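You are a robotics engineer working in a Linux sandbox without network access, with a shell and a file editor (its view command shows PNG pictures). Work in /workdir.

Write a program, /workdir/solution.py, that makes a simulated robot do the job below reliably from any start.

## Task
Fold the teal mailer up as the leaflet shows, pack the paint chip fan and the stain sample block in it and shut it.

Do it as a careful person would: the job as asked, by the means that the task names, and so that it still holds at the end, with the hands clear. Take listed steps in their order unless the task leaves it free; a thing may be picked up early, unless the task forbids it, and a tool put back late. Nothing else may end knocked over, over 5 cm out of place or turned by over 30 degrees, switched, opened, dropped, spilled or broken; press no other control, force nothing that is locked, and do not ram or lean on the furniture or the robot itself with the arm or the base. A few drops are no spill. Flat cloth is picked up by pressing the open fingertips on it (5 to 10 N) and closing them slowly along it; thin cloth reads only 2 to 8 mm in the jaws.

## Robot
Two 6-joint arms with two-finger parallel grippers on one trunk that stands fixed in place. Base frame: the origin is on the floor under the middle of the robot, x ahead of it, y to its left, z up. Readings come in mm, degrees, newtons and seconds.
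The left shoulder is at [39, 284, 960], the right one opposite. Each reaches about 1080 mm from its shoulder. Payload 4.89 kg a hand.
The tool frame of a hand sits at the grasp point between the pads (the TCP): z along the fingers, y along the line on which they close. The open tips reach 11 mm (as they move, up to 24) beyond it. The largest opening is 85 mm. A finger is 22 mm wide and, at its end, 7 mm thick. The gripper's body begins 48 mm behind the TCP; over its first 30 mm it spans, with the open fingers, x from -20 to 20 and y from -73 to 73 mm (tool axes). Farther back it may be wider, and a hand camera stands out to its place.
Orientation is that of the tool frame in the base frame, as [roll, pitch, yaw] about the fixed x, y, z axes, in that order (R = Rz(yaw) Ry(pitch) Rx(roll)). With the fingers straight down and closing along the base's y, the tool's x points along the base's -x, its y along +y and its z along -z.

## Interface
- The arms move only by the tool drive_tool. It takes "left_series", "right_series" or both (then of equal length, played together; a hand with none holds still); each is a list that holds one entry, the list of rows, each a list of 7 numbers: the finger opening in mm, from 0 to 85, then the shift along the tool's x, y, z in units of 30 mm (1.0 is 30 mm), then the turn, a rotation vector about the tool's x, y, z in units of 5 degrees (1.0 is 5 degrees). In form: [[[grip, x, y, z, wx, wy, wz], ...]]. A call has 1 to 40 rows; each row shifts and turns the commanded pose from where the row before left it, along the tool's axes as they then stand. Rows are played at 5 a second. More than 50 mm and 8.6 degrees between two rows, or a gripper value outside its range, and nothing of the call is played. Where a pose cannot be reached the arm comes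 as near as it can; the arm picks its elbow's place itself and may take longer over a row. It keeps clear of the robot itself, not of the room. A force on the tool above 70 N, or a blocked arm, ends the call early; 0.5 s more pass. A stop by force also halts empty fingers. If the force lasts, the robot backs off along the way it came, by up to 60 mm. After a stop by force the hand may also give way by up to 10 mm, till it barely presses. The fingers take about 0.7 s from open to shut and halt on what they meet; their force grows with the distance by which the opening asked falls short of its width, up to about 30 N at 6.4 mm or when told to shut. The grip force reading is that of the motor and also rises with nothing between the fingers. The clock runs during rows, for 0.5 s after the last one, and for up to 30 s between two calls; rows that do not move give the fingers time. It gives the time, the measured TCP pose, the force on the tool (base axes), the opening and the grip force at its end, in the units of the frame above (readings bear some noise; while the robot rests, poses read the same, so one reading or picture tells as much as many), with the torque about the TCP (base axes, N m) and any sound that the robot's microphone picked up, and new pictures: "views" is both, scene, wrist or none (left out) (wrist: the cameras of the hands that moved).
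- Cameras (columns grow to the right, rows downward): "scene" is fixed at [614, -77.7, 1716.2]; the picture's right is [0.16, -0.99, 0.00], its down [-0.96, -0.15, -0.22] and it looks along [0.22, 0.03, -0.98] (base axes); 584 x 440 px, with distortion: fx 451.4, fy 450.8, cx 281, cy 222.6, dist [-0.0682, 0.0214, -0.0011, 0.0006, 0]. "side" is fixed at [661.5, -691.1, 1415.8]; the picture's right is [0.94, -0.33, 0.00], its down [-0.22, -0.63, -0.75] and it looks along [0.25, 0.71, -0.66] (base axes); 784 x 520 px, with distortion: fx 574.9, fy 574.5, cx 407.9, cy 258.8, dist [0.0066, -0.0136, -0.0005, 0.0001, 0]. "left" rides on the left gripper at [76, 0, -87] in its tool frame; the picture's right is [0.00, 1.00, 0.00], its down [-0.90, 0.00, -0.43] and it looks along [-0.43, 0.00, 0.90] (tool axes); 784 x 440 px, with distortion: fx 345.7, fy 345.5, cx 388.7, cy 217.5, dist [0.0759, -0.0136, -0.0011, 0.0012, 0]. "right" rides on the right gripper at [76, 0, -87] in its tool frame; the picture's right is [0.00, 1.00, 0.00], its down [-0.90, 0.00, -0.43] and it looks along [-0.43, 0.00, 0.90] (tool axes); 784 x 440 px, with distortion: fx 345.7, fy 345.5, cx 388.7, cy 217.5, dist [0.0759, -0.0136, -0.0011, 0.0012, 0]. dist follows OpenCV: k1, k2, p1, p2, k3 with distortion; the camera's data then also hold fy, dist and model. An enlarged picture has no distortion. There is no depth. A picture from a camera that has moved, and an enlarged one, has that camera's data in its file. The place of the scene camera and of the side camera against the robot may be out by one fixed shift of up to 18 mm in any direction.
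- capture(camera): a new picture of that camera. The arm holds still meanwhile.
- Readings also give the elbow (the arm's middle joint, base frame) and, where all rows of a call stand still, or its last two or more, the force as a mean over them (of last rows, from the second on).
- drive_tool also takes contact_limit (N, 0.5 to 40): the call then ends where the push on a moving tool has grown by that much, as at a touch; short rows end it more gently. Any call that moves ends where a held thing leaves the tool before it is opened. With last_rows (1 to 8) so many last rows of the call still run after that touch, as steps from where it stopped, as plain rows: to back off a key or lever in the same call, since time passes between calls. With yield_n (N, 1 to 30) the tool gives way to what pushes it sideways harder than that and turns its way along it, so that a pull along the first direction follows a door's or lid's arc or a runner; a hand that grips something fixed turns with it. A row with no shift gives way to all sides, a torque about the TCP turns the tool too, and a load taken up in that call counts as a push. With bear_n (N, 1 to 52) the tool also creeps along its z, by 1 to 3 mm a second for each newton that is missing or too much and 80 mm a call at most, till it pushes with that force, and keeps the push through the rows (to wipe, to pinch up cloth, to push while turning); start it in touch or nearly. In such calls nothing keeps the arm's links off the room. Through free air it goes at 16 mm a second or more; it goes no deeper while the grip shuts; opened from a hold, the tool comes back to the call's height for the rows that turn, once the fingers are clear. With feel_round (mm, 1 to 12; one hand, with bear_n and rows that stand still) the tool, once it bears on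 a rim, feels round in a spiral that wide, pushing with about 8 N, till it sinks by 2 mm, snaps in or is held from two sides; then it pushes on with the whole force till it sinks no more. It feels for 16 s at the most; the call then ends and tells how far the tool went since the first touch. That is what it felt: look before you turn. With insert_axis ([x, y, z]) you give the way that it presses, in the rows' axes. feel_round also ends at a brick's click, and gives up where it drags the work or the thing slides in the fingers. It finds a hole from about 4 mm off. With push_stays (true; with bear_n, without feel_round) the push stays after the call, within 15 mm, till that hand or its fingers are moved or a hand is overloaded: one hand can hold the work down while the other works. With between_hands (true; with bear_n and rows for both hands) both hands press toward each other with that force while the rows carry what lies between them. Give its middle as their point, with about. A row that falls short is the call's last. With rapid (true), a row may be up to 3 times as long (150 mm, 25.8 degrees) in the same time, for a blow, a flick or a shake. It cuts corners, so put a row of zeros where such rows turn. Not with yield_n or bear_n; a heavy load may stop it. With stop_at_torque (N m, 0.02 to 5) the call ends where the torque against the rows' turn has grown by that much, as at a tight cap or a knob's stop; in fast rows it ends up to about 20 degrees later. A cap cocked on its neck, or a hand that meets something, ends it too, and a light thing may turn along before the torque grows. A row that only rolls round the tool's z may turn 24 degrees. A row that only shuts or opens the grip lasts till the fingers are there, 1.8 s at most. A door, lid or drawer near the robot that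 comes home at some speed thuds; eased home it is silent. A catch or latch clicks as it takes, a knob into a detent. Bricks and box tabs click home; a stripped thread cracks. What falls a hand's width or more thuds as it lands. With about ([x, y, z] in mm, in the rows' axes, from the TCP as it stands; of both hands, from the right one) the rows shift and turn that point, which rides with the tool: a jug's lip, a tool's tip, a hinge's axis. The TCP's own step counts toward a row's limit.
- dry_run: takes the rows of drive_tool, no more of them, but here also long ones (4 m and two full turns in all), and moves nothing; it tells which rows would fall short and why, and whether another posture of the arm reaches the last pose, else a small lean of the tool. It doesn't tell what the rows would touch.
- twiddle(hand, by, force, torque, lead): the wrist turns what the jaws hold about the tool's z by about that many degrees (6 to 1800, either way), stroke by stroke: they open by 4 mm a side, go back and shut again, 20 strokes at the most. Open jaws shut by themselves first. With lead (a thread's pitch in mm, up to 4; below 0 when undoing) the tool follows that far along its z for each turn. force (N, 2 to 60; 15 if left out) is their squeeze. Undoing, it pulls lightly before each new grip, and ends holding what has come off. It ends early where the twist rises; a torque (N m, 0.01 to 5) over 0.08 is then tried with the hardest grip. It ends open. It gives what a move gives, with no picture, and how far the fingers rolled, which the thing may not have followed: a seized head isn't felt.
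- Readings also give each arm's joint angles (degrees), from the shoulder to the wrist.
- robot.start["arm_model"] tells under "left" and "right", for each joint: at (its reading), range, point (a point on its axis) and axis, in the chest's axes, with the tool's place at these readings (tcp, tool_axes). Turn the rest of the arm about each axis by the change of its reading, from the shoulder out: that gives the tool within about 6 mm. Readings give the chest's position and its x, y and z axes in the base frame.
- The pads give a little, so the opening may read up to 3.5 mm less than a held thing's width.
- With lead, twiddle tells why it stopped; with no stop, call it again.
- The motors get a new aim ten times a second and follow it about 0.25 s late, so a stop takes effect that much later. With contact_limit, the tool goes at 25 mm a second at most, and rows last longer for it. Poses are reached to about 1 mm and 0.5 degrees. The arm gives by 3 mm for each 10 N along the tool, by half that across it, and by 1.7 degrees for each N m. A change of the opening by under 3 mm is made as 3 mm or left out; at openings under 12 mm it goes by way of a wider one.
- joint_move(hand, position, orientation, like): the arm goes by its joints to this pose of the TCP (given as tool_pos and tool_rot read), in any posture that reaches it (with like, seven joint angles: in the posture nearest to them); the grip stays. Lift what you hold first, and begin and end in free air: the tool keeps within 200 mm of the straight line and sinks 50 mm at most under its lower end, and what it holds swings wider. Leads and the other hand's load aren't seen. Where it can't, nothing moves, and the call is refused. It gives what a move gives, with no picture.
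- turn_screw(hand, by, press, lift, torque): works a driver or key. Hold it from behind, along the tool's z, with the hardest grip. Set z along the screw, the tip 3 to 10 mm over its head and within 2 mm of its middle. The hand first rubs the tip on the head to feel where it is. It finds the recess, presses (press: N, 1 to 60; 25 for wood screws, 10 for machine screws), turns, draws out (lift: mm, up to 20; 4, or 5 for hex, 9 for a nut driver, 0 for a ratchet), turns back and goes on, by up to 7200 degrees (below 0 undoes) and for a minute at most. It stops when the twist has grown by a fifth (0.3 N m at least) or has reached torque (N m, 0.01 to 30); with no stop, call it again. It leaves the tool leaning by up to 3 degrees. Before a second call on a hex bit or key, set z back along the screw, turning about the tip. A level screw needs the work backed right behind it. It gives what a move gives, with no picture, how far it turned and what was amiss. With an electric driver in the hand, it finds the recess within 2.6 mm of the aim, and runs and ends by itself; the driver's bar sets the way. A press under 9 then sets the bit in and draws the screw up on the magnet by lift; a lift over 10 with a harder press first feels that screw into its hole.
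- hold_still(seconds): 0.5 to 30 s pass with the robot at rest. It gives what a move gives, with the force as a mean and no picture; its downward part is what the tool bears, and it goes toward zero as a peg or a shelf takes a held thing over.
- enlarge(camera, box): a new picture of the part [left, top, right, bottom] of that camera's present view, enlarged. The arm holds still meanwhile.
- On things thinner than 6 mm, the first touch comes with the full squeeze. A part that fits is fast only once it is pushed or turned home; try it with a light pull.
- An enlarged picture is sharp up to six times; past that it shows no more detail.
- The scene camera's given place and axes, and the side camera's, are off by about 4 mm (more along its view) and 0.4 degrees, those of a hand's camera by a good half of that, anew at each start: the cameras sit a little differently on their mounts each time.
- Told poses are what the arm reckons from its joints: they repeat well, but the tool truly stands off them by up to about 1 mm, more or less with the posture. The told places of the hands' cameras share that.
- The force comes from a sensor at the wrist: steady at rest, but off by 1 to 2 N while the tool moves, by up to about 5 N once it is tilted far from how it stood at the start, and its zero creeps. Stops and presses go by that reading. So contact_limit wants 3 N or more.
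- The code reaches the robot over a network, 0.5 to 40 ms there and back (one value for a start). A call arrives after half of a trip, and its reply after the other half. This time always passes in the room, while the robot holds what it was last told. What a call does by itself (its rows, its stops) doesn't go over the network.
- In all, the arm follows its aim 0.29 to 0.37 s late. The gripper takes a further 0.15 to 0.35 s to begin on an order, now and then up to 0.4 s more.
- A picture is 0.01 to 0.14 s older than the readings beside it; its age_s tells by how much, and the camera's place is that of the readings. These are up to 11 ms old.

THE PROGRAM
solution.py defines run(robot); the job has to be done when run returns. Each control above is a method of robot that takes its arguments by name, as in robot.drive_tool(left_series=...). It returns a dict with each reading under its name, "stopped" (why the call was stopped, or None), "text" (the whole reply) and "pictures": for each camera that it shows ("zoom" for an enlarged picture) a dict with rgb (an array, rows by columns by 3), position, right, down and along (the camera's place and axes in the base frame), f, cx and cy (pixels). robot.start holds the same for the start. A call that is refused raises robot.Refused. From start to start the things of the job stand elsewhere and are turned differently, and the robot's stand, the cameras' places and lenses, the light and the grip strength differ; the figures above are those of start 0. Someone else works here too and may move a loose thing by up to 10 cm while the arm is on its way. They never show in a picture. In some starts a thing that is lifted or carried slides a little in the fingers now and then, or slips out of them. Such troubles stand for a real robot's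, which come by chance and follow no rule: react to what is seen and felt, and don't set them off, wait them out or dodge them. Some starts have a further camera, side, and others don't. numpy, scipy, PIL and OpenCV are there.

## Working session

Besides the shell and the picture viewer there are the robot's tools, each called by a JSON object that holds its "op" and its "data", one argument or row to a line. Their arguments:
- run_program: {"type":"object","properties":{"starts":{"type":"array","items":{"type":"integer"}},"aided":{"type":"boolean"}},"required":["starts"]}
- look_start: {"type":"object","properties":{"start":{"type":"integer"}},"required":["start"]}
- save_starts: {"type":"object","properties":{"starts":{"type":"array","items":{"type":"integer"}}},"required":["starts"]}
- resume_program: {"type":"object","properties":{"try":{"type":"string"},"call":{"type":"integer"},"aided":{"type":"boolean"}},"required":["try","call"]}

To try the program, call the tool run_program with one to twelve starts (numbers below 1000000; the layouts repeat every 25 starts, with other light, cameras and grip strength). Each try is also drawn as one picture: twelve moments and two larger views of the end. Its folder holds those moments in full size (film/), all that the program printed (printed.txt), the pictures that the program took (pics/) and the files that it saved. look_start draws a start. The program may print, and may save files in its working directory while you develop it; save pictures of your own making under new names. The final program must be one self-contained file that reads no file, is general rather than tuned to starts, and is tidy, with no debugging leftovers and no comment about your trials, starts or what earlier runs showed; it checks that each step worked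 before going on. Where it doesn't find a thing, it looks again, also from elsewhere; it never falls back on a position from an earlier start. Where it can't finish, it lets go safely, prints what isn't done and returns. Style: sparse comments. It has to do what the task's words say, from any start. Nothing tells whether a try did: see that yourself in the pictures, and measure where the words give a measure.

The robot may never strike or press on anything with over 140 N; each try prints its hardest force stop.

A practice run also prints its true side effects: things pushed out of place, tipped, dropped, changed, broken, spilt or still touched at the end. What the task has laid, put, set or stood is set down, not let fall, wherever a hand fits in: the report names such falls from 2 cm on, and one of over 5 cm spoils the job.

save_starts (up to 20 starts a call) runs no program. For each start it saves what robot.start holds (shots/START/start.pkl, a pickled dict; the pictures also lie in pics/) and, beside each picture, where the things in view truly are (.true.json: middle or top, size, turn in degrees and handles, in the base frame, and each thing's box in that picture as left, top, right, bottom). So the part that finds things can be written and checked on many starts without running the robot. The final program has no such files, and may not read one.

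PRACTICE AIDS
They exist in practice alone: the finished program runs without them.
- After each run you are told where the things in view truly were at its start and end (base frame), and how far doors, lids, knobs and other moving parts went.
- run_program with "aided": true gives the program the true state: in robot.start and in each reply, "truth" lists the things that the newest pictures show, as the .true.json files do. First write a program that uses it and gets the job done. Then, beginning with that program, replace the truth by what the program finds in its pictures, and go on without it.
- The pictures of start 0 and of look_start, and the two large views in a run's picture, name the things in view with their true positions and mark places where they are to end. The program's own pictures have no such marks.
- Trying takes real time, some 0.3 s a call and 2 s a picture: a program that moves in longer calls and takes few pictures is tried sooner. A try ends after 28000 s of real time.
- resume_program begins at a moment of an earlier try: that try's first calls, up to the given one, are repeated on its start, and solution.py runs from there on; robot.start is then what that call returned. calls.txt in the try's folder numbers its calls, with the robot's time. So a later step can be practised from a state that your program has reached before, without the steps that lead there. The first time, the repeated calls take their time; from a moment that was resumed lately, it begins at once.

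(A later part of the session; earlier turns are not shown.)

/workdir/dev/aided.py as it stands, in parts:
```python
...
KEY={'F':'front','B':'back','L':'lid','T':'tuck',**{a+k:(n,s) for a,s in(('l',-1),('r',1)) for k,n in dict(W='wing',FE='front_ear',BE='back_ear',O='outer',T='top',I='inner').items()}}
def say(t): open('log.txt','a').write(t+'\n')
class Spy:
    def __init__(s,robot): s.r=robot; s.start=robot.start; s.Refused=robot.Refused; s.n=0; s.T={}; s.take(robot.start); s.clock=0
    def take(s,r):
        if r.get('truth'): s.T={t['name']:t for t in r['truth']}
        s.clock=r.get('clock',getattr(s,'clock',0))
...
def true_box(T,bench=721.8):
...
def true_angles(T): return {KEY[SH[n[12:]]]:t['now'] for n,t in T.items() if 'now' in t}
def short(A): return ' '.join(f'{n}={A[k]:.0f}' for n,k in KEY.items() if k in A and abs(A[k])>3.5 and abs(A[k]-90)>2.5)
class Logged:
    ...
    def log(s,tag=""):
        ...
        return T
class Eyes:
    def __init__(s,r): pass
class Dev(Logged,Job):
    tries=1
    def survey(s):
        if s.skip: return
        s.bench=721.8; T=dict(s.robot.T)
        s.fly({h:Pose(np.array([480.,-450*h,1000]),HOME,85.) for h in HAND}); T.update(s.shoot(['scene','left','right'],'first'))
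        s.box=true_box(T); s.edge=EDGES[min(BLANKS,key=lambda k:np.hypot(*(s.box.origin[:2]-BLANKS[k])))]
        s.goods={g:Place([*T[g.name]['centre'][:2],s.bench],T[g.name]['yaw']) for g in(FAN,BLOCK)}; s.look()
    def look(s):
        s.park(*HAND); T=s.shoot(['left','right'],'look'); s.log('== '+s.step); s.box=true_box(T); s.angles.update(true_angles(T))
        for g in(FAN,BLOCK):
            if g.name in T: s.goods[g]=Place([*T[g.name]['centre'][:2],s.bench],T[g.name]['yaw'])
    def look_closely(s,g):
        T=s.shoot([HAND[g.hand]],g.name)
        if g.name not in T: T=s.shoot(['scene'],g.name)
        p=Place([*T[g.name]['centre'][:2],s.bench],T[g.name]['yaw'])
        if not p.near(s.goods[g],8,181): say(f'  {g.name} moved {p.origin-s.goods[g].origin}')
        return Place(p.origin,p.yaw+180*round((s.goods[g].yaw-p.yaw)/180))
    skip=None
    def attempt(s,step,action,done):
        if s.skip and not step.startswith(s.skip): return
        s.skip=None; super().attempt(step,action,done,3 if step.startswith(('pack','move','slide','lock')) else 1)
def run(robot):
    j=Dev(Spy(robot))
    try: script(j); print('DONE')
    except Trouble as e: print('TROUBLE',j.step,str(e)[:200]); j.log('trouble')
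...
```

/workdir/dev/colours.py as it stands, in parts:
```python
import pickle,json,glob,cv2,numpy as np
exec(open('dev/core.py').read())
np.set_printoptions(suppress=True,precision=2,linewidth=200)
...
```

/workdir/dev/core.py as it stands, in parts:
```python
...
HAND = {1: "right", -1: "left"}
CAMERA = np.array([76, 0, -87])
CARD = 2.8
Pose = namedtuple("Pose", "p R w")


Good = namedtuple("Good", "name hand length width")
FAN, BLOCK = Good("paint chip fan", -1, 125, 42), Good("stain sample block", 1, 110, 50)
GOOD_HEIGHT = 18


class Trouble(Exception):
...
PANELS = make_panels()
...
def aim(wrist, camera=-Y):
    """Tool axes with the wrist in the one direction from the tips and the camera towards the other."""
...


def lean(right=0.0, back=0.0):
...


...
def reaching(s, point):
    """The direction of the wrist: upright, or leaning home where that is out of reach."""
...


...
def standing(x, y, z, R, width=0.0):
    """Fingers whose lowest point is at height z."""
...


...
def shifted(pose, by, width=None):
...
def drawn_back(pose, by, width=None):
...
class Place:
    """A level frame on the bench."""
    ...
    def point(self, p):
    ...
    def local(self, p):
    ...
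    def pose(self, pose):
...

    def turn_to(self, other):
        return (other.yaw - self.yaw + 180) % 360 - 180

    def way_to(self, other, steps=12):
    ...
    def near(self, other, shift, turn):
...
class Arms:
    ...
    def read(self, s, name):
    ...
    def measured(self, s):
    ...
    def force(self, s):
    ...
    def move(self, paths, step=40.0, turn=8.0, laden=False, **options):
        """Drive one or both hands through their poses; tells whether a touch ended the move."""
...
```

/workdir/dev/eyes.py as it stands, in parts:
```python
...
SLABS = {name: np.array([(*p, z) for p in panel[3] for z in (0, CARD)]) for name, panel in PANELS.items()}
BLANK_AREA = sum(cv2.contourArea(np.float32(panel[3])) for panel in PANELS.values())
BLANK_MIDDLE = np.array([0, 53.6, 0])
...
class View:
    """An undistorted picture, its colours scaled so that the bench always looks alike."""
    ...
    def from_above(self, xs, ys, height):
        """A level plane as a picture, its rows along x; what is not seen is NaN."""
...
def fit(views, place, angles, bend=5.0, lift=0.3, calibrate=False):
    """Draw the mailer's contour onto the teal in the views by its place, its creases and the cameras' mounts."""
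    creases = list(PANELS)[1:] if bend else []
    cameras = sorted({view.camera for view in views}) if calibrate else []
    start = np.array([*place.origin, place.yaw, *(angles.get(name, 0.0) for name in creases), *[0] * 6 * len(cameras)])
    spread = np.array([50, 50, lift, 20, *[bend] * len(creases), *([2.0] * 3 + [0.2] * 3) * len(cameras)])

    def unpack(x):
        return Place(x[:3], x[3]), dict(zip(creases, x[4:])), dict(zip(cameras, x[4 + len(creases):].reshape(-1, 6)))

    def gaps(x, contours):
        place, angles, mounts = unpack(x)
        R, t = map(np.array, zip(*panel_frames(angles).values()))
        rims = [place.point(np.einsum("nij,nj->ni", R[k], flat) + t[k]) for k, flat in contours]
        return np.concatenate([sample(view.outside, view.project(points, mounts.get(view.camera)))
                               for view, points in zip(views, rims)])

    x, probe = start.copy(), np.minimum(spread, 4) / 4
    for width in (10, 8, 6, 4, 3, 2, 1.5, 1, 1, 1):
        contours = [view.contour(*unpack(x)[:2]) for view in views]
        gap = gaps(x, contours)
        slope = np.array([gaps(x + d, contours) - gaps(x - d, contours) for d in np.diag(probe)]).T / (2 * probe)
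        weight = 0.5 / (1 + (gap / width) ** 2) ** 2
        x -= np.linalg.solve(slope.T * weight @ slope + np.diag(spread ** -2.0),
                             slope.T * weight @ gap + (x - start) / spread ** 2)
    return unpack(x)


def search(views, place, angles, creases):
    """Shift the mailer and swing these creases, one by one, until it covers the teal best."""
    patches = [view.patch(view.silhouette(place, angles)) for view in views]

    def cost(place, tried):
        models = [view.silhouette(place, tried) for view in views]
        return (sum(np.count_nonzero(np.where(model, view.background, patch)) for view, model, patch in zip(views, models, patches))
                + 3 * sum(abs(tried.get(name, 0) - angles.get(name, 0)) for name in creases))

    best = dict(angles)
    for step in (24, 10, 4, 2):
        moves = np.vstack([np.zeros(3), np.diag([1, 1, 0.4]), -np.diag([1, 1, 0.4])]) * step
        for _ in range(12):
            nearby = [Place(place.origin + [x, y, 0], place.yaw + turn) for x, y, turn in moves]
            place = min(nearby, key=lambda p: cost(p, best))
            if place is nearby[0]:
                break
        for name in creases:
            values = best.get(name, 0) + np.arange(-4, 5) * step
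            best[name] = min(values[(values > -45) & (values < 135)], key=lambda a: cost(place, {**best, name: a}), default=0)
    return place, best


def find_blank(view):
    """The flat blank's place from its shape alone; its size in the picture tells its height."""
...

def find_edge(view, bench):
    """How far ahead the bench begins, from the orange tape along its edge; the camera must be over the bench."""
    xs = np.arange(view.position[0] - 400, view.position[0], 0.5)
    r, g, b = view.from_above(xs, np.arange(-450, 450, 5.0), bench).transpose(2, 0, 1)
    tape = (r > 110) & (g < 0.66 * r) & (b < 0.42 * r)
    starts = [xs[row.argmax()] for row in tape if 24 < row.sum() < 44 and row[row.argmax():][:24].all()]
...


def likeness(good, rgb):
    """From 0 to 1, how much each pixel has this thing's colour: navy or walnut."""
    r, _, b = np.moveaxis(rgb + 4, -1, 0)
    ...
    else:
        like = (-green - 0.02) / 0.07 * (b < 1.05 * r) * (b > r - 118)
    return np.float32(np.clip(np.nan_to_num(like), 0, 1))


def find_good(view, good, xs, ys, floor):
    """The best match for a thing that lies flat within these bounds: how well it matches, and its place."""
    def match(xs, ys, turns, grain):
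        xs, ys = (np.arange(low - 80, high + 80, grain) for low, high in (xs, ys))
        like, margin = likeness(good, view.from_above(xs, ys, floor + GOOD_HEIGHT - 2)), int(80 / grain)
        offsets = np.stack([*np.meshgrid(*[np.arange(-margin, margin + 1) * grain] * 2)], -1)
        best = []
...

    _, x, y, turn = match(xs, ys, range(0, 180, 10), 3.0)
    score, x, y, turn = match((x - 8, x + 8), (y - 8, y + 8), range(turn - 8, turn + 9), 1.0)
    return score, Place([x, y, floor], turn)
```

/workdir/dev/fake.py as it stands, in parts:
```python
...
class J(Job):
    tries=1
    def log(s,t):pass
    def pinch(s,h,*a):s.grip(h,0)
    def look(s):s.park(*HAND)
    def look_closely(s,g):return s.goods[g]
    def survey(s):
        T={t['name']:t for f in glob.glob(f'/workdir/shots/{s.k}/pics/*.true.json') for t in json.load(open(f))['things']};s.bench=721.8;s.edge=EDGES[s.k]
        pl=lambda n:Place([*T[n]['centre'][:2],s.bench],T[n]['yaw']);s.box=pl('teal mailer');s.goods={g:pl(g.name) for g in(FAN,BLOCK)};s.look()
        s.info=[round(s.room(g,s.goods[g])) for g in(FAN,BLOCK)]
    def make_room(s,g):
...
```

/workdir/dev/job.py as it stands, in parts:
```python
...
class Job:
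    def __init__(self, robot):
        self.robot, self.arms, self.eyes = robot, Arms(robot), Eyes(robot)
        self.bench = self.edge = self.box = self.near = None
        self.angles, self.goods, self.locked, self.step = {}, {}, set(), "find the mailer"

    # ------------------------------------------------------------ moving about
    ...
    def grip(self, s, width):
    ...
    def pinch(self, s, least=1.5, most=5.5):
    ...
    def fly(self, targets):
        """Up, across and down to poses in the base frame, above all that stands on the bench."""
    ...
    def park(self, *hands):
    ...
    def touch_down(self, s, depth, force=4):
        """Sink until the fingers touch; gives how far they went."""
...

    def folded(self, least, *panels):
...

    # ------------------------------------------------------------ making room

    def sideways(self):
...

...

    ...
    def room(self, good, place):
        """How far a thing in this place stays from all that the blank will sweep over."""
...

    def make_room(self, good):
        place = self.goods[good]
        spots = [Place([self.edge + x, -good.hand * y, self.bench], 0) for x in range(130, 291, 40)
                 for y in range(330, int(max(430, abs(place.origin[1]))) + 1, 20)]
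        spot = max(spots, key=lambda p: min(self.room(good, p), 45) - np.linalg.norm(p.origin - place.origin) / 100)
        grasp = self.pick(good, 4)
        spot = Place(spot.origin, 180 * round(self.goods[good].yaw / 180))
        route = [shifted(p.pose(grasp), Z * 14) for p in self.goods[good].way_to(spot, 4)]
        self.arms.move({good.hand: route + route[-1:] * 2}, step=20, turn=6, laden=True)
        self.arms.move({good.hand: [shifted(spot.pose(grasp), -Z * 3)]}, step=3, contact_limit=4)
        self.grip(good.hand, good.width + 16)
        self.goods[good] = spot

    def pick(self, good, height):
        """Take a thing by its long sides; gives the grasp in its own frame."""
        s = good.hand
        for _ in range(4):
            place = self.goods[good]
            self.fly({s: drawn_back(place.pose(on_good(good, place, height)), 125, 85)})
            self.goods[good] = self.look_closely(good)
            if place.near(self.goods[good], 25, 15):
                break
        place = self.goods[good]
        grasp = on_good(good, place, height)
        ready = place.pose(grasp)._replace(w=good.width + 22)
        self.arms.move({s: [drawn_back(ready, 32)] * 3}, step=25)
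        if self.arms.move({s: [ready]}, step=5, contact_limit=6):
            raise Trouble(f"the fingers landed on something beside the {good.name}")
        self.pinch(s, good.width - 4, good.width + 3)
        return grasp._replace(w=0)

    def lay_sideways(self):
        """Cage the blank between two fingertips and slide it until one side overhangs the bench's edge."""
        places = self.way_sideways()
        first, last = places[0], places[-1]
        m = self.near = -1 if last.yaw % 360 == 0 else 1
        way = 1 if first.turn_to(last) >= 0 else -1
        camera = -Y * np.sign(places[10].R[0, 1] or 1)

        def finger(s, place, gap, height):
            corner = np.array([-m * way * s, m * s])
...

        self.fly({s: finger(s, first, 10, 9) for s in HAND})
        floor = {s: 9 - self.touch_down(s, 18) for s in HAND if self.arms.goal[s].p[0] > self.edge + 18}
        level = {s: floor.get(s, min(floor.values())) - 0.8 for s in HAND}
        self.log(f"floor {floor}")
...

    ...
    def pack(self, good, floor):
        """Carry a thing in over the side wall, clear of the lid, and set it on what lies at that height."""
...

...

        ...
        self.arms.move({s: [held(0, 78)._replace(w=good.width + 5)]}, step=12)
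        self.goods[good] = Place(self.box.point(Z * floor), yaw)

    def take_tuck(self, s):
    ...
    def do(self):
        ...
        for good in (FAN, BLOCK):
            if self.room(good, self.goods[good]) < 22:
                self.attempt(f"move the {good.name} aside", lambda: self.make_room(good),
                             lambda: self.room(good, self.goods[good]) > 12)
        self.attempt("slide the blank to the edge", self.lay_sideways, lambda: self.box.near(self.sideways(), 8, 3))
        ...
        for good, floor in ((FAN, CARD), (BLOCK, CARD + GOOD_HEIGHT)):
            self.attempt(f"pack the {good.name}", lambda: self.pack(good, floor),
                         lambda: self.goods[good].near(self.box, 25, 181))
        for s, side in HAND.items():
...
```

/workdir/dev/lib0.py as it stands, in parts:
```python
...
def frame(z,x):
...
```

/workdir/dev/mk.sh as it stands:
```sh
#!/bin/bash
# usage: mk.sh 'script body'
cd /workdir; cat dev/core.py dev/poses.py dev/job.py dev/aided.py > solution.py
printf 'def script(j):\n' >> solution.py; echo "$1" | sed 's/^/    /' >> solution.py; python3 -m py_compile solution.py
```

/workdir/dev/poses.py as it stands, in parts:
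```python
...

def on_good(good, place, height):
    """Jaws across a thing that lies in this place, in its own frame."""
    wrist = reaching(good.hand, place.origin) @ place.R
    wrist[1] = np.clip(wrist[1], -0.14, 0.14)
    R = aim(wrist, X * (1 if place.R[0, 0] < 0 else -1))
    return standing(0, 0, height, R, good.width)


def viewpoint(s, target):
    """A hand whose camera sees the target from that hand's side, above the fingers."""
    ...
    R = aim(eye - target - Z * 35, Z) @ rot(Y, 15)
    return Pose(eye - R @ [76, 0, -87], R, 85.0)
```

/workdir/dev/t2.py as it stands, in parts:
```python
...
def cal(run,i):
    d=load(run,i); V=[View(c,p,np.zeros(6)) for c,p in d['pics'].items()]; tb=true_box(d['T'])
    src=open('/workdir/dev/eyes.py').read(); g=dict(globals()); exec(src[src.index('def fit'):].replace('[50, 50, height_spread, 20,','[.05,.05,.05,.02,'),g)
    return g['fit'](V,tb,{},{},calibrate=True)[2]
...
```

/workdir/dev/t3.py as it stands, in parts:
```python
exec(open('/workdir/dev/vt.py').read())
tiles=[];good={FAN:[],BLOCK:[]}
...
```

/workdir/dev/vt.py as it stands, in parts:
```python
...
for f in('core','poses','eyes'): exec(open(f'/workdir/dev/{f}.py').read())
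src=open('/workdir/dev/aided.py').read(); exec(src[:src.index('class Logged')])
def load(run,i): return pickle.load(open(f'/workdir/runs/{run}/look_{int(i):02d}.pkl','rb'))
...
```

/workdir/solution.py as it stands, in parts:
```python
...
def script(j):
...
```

View /workdir/dev/v.png

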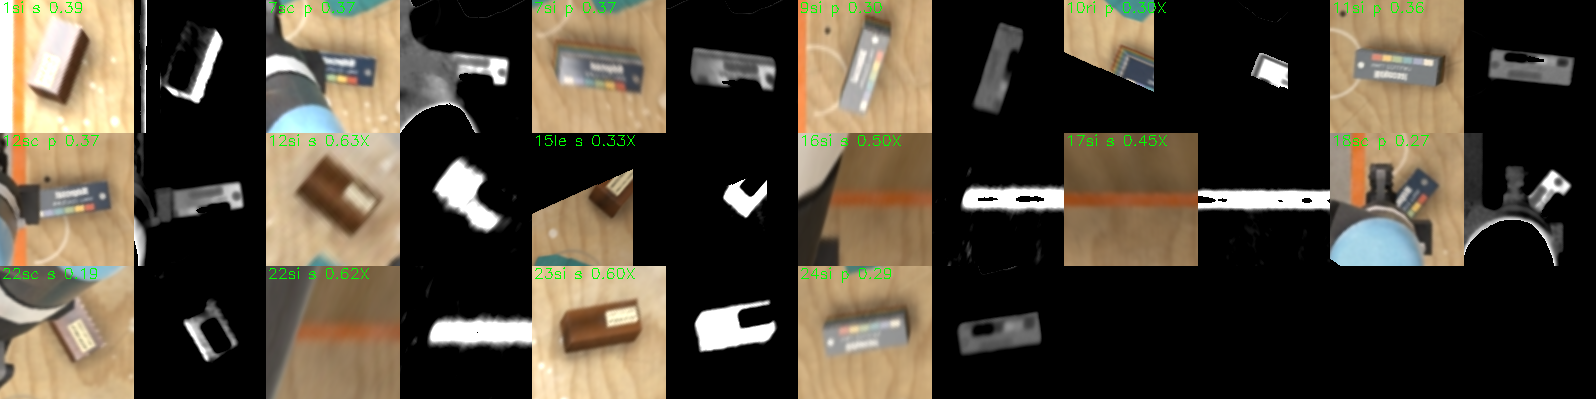

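```bash
cd /workdir; python3 - <<'E'
e=open('dev/eyes.py').read()
e=e.replace('''        offsets = np.stack(''','''        for strip in ((1, 2 * margin), (2 * margin, 1)):
            like -= cv2.morphologyEx(like, cv2.MORPH_OPEN, np.ones(strip))
        offsets = np.stack(''')
e=e.replace("* (b < 1.05 * r) * (b > r - 118)","* (b < 1.05 * r)")
open('dev/eyes.py','w').write(e)

p=open('dev/poses.py').read()
p=p.replace('''def on_good(good, place, height):
    """Jaws across a thing that lies in this place, in its own frame."""
    wrist = reaching(good.hand, place.origin) @ place.R''','''def on_good(s, good, place, height):
    """Jaws across a thing that lies in this place, in its own frame."""
    wrist = reaching(s, place.origin) @ place.R''')
p=p.replace("R @ [76, 0, -87]","R @ CAMERA")
p+='''

def overview(x, y, bench):
    """A hand whose camera sees the stretch of bench that begins at x, round y."""
    R = aim(lean(-12), -X)
    return Pose([x - 30, y, bench + 470] - R @ CAMERA, R, 85.0)
'''
open('dev/poses.py','w').write(p)

c=open('dev/core.py').read()
c=c.replace('''

Good = namedtuple("Good", "name hand length width")
FAN, BLOCK = Good("paint chip fan", -1, 125, 42), Good("stain sample block", 1, 110, 50)''','''Good = namedtuple("Good", "name length width")
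FAN, BLOCK = Good("paint chip fan", 125, 42), Good("stain sample block", 110, 50)''').replace('"p R w")\nGood','"p R w")\nGood')
c=c.replace('''    def turn_to(self''','''    @property
    def hand(self):
        return 1 if self.origin[1] < 0 else -1

    def turn_to(self''')
open('dev/core.py','w').write(c)

j=open('dev/job.py').read()
j=j.replace('''        self.robot, self.arms, self.eyes = robot, Arms(robot), Eyes(robot)
        self.bench = self.edge = self.box = self.near = None
        self.angles, self.goods, self.locked, self.step = {}, {}, set(), "find the mailer"
''','''        self.robot, self.arms, self.step = robot, Arms(robot), "find the mailer"
        self.bench = min(pose.p[2] for pose in self.arms.goal.values()) - 250
        self.edge = self.box = self.near = None
        self.angles, self.seen_angles, self.goods, self.locked = {}, {}, {}, set()
        self.mounts, self.views, self.blank_views, self.blank = {}, [], [], None
''')
j=j.replace('''    # ------------------------------------------------------------ making room
''','''    # ------------------------------------------------------------ looking

    def view(self, camera):
        return View(camera, self.robot.capture(camera=camera)["pictures"][camera], self.mounts.get(camera, np.zeros(6)))

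    def view_from(self, poses):
        self.fly(poses)
        self.views = [self.view(HAND[s]) for s in poses]
        return self.views

    def find_mailer(self):
        place = find_blank(self.view("scene"))
        for x, y in ((500, 450), (500, 200), (650, 200)):
            if place is None:
                views = self.view_from({s: overview(x, -s * y, self.bench) for s in HAND}) + [self.view("scene")]
                place = next(filter(None, map(find_blank, views)), None)
        if place is None:
            raise Trouble("it is nowhere to be seen")
        return place

    def calibrate(self, height, doubt):
        """The flat blank, seen from several sides, tells how the hands' cameras sit on their mounts."""
        start = Place([*self.blank.origin[:2], height], self.blank.yaw)
        self.blank, _, self.mounts = fit(self.blank_views, start, {}, bend=0, lift=doubt, calibrate=True)
        self.bench = self.blank.origin[2]
        for view in self.blank_views:
            view.mount = self.mounts[view.camera]

    def survey(self):
        for _ in range(3):
            place = self.find_mailer()
            self.bench = place.origin[2]
            sides = self.view_from({s: viewpoint(s, place.origin) for s in HAND})
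            place = next(filter(None, map(find_blank, sides)), place)
            self.blank = fit(sides, place, {}, bend=0, lift=30)[0]
            self.bench = self.blank.origin[2]
            self.edge = find_edge(sides, self.bench)
            if self.edge is None:
                continue
            self.blank_views = sides + self.view_from({s: overview(self.edge, -s * 260, self.bench) for s in HAND})
            self.calibrate(self.bench, 30)
            if max(view.misfit(self.blank, {}) for view in self.blank_views) < 0.03:
                self.box, self.edge = self.blank, find_edge(sides, self.bench) or self.edge
                return
        raise Trouble("it could not be measured")

    def measure_mailer(self, views):
        """Its place and folds, starting from how it should be and from how it last was."""
        starts = [(self.box, self.angles), (self.box, self.seen_angles)]
        if not self.folded(20, "back"):
            starts += [(place, {}) for place in map(find_blank, views) if place]
        for widely in (False, True):
            for place, angles in starts:
                place = Place([*place.origin[:2], self.bench], place.yaw)
                place, angles, _ = fit(views, *(search(views, place, angles) if widely else (place, angles)))
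                misfit = max(view.misfit(place, angles) for view in views)
                self.log(f"misfit {misfit:.3f}") if misfit > 0.01 else None
                if misfit < 0.03:
                    return place, angles
        return None

    def look(self):
        for aside in (0, -60, 60):
            target = self.box.origin + X * aside
            found = self.measure_mailer(self.view_from({s: viewpoint(s, target) for s in HAND}))
            if found:
                self.box, self.seen_angles = found
                self.angles = dict(self.seen_angles)
                if np.linalg.norm(self.box.origin - target) < 110:
                    return
        raise Trouble("the mailer could not be made out")

    def locate(self, good):
        """Find a thing on the bench, in the newest views or else from further places."""
        for x, y in (None, None), (0, 260), (-20, 480), (110, 300), (110, 480):
            views = self.views if x is None else self.view_from({s: overview(self.edge + x, -s * y, self.bench) for s in HAND})
            score, place = max((find_good(view, good, (self.edge + 5, self.edge + 450), (-680, 680), self.bench)
                                for view in views), key=lambda found: found[0])
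            self.log(f"locate {good.name} {score:.2f}")
            if score > (0.45 if x is None else 0.36):
                self.goods[good] = place
                return place
        raise Trouble(f"the {good.name} is nowhere to be seen")

    def look_closely(self, s, good):
        """Where a thing lies, seen from the hand above it, or None if it is gone."""
        place = self.goods[good]
        score, found = find_good(self.view(HAND[s]), good, *(place.origin[:2, None] + [-110, 110]), self.bench)
        self.log(f"closely {good.name} {score:.2f}")
        if score < 0.4 and not (score > 0.22 and np.linalg.norm(found.origin - place.origin) < 15):
            return None
        return Place(found.origin, found.yaw + 180 * round((place.yaw - found.yaw) / 180))

    def in_tray(self, good, floor):
        bounds = self.box.origin[:2, None] + [[-30, 30], [-35, 35]]
        score, place = max((find_good(view, good, *bounds, self.bench + floor) for view in self.views), key=lambda found: found[0])
        self.log(f"in tray {good.name} {score:.2f} {self.box.local(place.origin)} {self.box.turn_to(place):.0f}")
        return score > 0.25

    # ------------------------------------------------------------ making room
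''')
a=j.index('    def make_room'); b=j.index('    def lay_sideways')
j=j[:a]+'''    def make_room(self, good):
        s, grasp = self.pick(good, 4)
        place = self.goods[good]
        spots = [Place([self.edge + x, -s * y, self.bench], 180 * round(place.yaw / 180)) for x in range(130, 291, 40)
                 for y in range(330, int(max(430, abs(place.origin[1]))) + 1, 20)]
        spot = max(spots, key=lambda p: min(self.room(good, p), 45) - np.linalg.norm(p.origin - place.origin) / 100)
        route = [shifted(p.pose(grasp), Z * 14) for p in place.way_to(spot, 4)]
        self.arms.move({s: route + route[-1:] * 2}, step=20, turn=6, laden=True)
        self.arms.move({s: [shifted(spot.pose(grasp), -Z * 3)]}, step=3, contact_limit=4)
        self.grip(s, good.width + 16)
        self.goods[good] = spot

    def hover(self, good):
        """Bring a hand over a thing, following it if it has moved; gives that hand."""
        for _ in range(5):
            place = self.goods[good]
            s = place.hand
            self.fly({s: drawn_back(place.pose(on_good(s, good, place, 4)), 125, 85)})
            found = self.look_closely(s, good)
            if found is None:
                self.views = []
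                self.locate(good)
                self.park(*HAND)
                continue
            self.goods[good] = found
            if place.near(found, 20, 12) and abs(np.cos(np.radians(found.yaw))) < 2:
                return s
        raise Trouble(f"the {good.name} could not be made out from close by")

    def pick(self, good, height):
        """Take a thing by its long sides; gives the hand, and the grasp in the thing's own frame."""
        s = self.hover(good)
        place = self.goods[good]
        grasp = on_good(s, good, place, height)
        ready = place.pose(grasp)._replace(w=good.width + 22)
        self.arms.move({s: [drawn_back(ready, 32)] * 3}, step=25)
        if self.arms.move({s: [ready]}, step=5, contact_limit=6):
            raise Trouble(f"the fingers landed on something beside the {good.name}")
        self.pinch(s, good.width - 4, good.width + 3)
        return s, grasp._replace(w=0)

'''+j[b:]
open('dev/job.py','w').write(j)
E
grep -n "good.hand\|s = good" dev/*.py | grep -v old
```

```text
dev/job.py:408:        s = good.hand
```

```bash
cd /workdir; python3 - <<'E'
p=open('dev/poses.py').read()
p=p.replace('''    R = aim(wrist, X * (1 if place.R[0, 0] < 0 else -1))
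    return standing(0, 0, height, R, good.width)''','''    return standing(0, 0, height, aim(wrist, X), good.width)''')
open('dev/poses.py','w').write(p)

e=open('dev/eyes.py').read()
e=e.replace('''def search(views, place, angles, creases):
    """Shift the mailer and swing these creases, one by one, until it covers the teal best."""''','''def search(views, place, angles):
    """Shift the mailer and swing its creases, one by one, until it covers the teal best."""''')
e=e.replace("for name in creases))\n\n    best","for name in CREASES))\n\n    best").replace("        for name in creases:\n            values","        for name in CREASES:\n            values")
e=e.replace("creases = list(PANELS)[1:] if bend else []","creases = CREASES if bend else []")
e=e.replace("BLANK_AREA =","CREASES = list(PANELS)[1:]\nBLANK_AREA =")
a=e.index('def find_edge'); b=e.index('def likeness')
e=e[:a]+'''def find_edge(views, bench):
    """How far ahead the bench begins, from the orange tape along its edge; the cameras must be over the bench."""
    starts = []
    for view in views:
        xs = np.arange(view.position[0] - 400, view.position[0], 0.5)
        r, g, b = view.from_above(xs, np.arange(-450, 450, 5.0), bench).transpose(2, 0, 1)
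        tape = (r > 90) & (g < 0.72 * r) & (b < 0.5 * r)
        starts += [xs[row.argmax()] for row in tape if 24 < row.sum() < 46 and row[row.argmax():][:24].all()]
    return float(np.median(starts)) if len(starts) > 20 else None


'''+e[b:]
open('dev/eyes.py','w').write(e)

j=open('dev/job.py').read()
a=j.index('    def hover'); b=j.index('    def pick')
j=j[:a]+'''    def hover(self, good):
        """Bring a hand over a thing, following it if it has moved; gives that hand."""
        for _ in range(5):
            place = self.goods[good] = Place(self.goods[good].origin, (self.goods[good].yaw - 90) % 180 + 90)
            s = place.hand
            self.fly({s: drawn_back(place.pose(on_good(s, good, place, 4)), 125, 85), -s: viewpoint(-s, self.box.origin)})
            if not self.look_closely(s, good):
                self.views = []
                self.locate(good)
            elif place.near(self.goods[good], 20, 12):
                return s
        raise Trouble(f"the {good.name} could not be made out from close by")

'''+j[b:]
a=j.index('    def locate'); b=j.index('    # ------------------------------------------------------------ making room')
j=j[:a]+'''    def locate(self, good):
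        """Find a thing on the bench, in the newest views or else from further places."""
        stands = [(0, 260), (-20, 480), (110, 300), (110, 480)]
        while True:
            score, place = find_good(self.views, good, (self.edge + 5, self.edge + 450), (-680, 680), self.bench)
            self.log(f"locate {good.name} {score:.2f}", good, place)
            if score > 0.3 + 0.04 * len(stands):
                self.goods[good] = place
                return place
            if not stands:
                raise Trouble(f"the {good.name} is nowhere to be seen")
            x, y = stands.pop(0)
            self.view_from({s: overview(self.edge + x, -s * y, self.bench) for s in HAND})

    def look_closely(self, s, good):
        """Measure a thing from the hand above it; tells whether it is there."""
        place = self.goods[good]
        score, found = find_good([self.view(HAND[s])], good, *(place.origin[:2, None] + [-110, 110]), self.bench)
        self.log(f"closely {good.name} {score:.2f}", good, found)
        if score < (0.22 if np.linalg.norm(found.origin - place.origin) < 15 else 0.4):
            return False
        self.goods[good] = Place(found.origin, found.yaw + 180 * round((place.yaw - found.yaw) / 180))
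        return True

    def in_tray(self, good, floor):
        score, place = find_good(self.views, good, *(self.box.origin[:2, None] + [-32, 32]), self.bench + floor)
        self.log(f"in tray {good.name} {score:.2f} {self.box.local(place.origin)}", good, place)
        return score > 0.3 or self.locate(good).near(self.box, 45, 181)

'''+j[b:]
j=j.replace("self.bench], 180 * round(place.yaw / 180)) for x","self.bench], 180) for x")
j=j.replace('''        s = good.hand
        grasp = self.pick(good, 2.5)''','''        s, grasp = self.pick(good, 2.5)''')
j=j.replace('''        self.goods[good] = Place(self.box.point(Z * floor), yaw)
''','')
j=j.replace("if self.room(good, self.goods[good]) < 22:","if self.room(good, self.locate(good)) < 22:").replace("self.room(good, self.goods[good]) > 12","self.room(good, self.locate(good)) > 12")
j=j.replace('''lambda: self.pack(good, floor),
                         lambda: self.goods[good].near(self.box, 25, 181))''','''lambda: self.pack(good, floor), lambda: self.in_tray(good, floor))''')
j=j.replace('''        floor = {s: 9 - self.touch_down(s, 18) for s in HAND if self.arms.goal[s].p[0] > self.edge + 18}
''','''        self.log("cage " + str([round(self.view(camera).misfit(first, {}), 3) for camera in HAND.values()]))
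        floor = {s: 9 - self.touch_down(s, 18) for s in HAND if self.arms.goal[s].p[0] > self.edge + 18}
        self.calibrate(self.bench + min(floor.values()) + 0.4, 0.3)
''')
j=j.replace('''        if not self.folded(20, "back"):
            starts += [(place, {}) for place in map(find_blank, views) if place]
        for widely in (False, True):
            for place, angles in starts:''','''        for widely in (False, True):
            if widely and not self.folded(20, "back"):
                starts = [(place, {}) for place in map(find_blank, views) if place] + starts
            for place, angles in starts:''')
open('dev/job.py','w').write(j)

e=open('dev/eyes.py').read()
e=e.replace('''def find_good(view, good, xs, ys, floor):''','''def find_good(views, good, xs, ys, floor):''').replace("    def match(xs, ys, turns, grain):","    def match(view, xs, ys, turns, grain):")
e=e.replace('''    _, x, y, turn = match(xs, ys, range(0, 180, 10), 3.0)
    score, x, y, turn = match((x - 8, x + 8), (y - 8, y + 8), range(turn - 8, turn + 9), 1.0)
    return score, Place([x, y, floor], turn)''','''    found = [(0, 0, 0, 0)]
    for view in views:
        _, x, y, turn = match(view, xs, ys, range(0, 180, 10), 3.0)
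        found.append(match(view, (x - 8, x + 8), (y - 8, y + 8), range(turn - 8, turn + 9), 1.0))
    score, x, y, turn = max(found)
    return score, Place([x, y, floor], turn)''')
open('dev/eyes.py','w').write(e)

d=open('dev/aided.py').read()
a=d.index('class Logged'); b=d.index('def run(robot)')
d=d[:a]+'''class Dev(Job):
    count=0; skip=None; stop=None; limit=3
    def log(s,tag="",good=None,place=None):
        o=f'[{s.robot.n} t{s.robot.clock:.0f}] {tag}'; T=s.robot.ALL
        if good:
            if good.name in T:
                t=Place([*T[good.name]['centre'][:2],s.bench],T[good.name]['yaw']); o+=f' err {t.local(place.origin)[:2].round()} {(t.turn_to(place)+90)%180-90:.0f}'
            return say(o)
        for h in HAND:
            f=s.arms.force(h)@s.box.R
            if s.arms.measured(h).p[2]<s.bench+230 and np.linalg.norm(f)>5: o+=f'|{HAND[h][0]}{f.round().astype(int)}'
        T=s.robot.T
        if 'teal mailer' in T:
            b=true_box(T); o+=f'|{s.box.local(b.origin)[:2].round().astype(int)} {s.box.turn_to(b):.0f} '+short(true_angles(T))
        say(o)
    def view(s,c):
        v=super().view(c); s.count+=1
        pickle.dump(dict(step=s.step,camera=c,pic=s.robot.last['pictures'][c],mount=v.mount,bench=s.bench,T=s.robot.T,angles=dict(s.angles),box=None if s.box is None else(s.box.origin,s.box.yaw),edge=s.edge),open(f'view_{s.count:02d}.pkl','wb'))
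        return v
    def survey(s):
        if not s.skip: super().survey(); s.log(f'survey bench {s.bench-721.8:.1f} edge {s.edge:.1f}')
    def calibrate(s,*a):
        super().calibrate(*a); T=s.robot.ALL
        say(f'  cal z {s.bench-721.8:.1f} '+(f"err {true_box(T).local(s.blank.origin)[:2]} " if 'teal mailer' in T else '')+f'{s.mounts}')
    def look(s):
        prior=s.box; super().look(); T=s.robot.ALL; ta=true_angles(s.robot.T)
        pickle.dump({k:getattr(s,k) for k in('bench','edge','near','angles','seen_angles','locked','mounts')}|dict(box=(s.box.origin,s.box.yaw),goods={g.name:(p.origin,p.yaw) for g,p in s.goods.items()}),open(f'state_{s.robot.n:03d}.pkl','wb'))
        s.log(f'== {s.step} (off {prior.local(s.box.origin)[:2].round().astype(int)} {prior.turn_to(s.box):.0f}; '+(' '.join(f'{n}~{s.angles[k]:.0f}/{ta[k]:.0f}' for n,k in KEY.items() if k in ta and abs(s.angles[k]-ta[k])>7) if ta else short(s.angles))+')')
    def attempt(s,step,action,done,**kw):
        if s.skip and not step.startswith(s.skip): return
        if s.stop and step.startswith(s.stop): raise Trouble('stop')
        s.skip=None; super().attempt(step,action,done,s.limit)
    def locate(s,g):
        return s.goods[g] if s.skip and not s.skip.startswith('move') else super().locate(g)
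def resume(j,run,call,skip):
    d=pickle.load(open(f'/workdir/runs/{run}/state_{call:03d}.pkl','rb')) if isinstance(run,str) else run
    d['box']=Place(*d['box']); d['goods']={g:Place(*d['goods'][g.name]) for g in(FAN,BLOCK) if g.name in d['goods']}; j.__dict__.update(d); j.skip=skip; j.robot.n=call
def run(robot):
    j=Dev(Spy(robot))
    try: script(j); print('DONE')
    except Trouble as e: print('TROUBLE',j.step,str(e)[:200]); say(f'TROUBLE {j.step} {e}')
'''
d=d.replace("s.n=0; s.T={};","s.n=0; s.T={}; s.ALL={};").replace("""        if r.get('truth'): s.T={t['name']:t for t in r['truth']}""","""        s.last=r
        if r.get('truth'):
            s.T={t['name']:t for t in r['truth']}
            for n in('teal mailer',FAN.name,BLOCK.name):
                if n in s.T and n in s.ALL and (m:=np.linalg.norm(np.subtract(s.T[n]['centre'],s.ALL[n]['centre'])))>12 and n!='teal mailer': say(f'  ({s.n}) {n} went {m:.0f} to z{s.T[n]["centre"][2]-731:.0f}')
            s.ALL.update(s.T)""")
open('dev/aided.py','w').write(d)
m=open('dev/mk.sh').read().replace('dev/poses.py dev/job.py','dev/poses.py dev/eyes.py dev/job.py'); open('dev/mk.sh','w').write(m)
v=open('dev/vt.py').read().replace("class Logged","class Dev"); open('dev/vt.py','w').write(v)
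f=open('dev/fake.py').read()
f=f.replace('''class Eyes:
    def __init__(s,r): pass
''','').replace("    def log(s,t):pass","    def log(s,*t):pass\n    def calibrate(s,*a):pass\n    def in_tray(s,*a):return True\n    def locate(s,g):return s.goods[g]\n    def view(s,c):return type('V',(),dict(misfit=lambda *a:0))()")
f=f.replace("def look_closely(s,g):return s.goods[g]","def look_closely(s,h,g):return True")
f=f.replace("for g in(FAN,BLOCK)};s.look()","for g in(FAN,BLOCK)};s.look()\n        for x,y in[(0, 260), (-20, 480), (110, 300), (110, 480)]:s.step=f'ov{x},{y}';s.fly({h:overview(s.edge+x,-h*y,s.bench) for h in HAND})")
open('dev/fake.py','w').write(f)
E
python3 dev/fake.py 0 5 9 14 22; dev/mk.sh "j.stop='fold the back'; j.do()"
```

```text
0 t619 [65, 0, ('s', 250, -370, 49)] low [142. 242. 751.] 
5 t645 [17, 0, ('p', 250, 430, 33), ('s', 210, -330, 54)] low [142. 242. 751.] 
9 t621 [7, 78, ('p', 130, 350, 58)] low [142. 242. 751.] pack the stain:Rleaf -28
14 t619 [18, 58, ('p', 250, 330, 48)] low [142. 242. 751.] 
22 t602 [65, 36] low [142. 242. 751.] 
```

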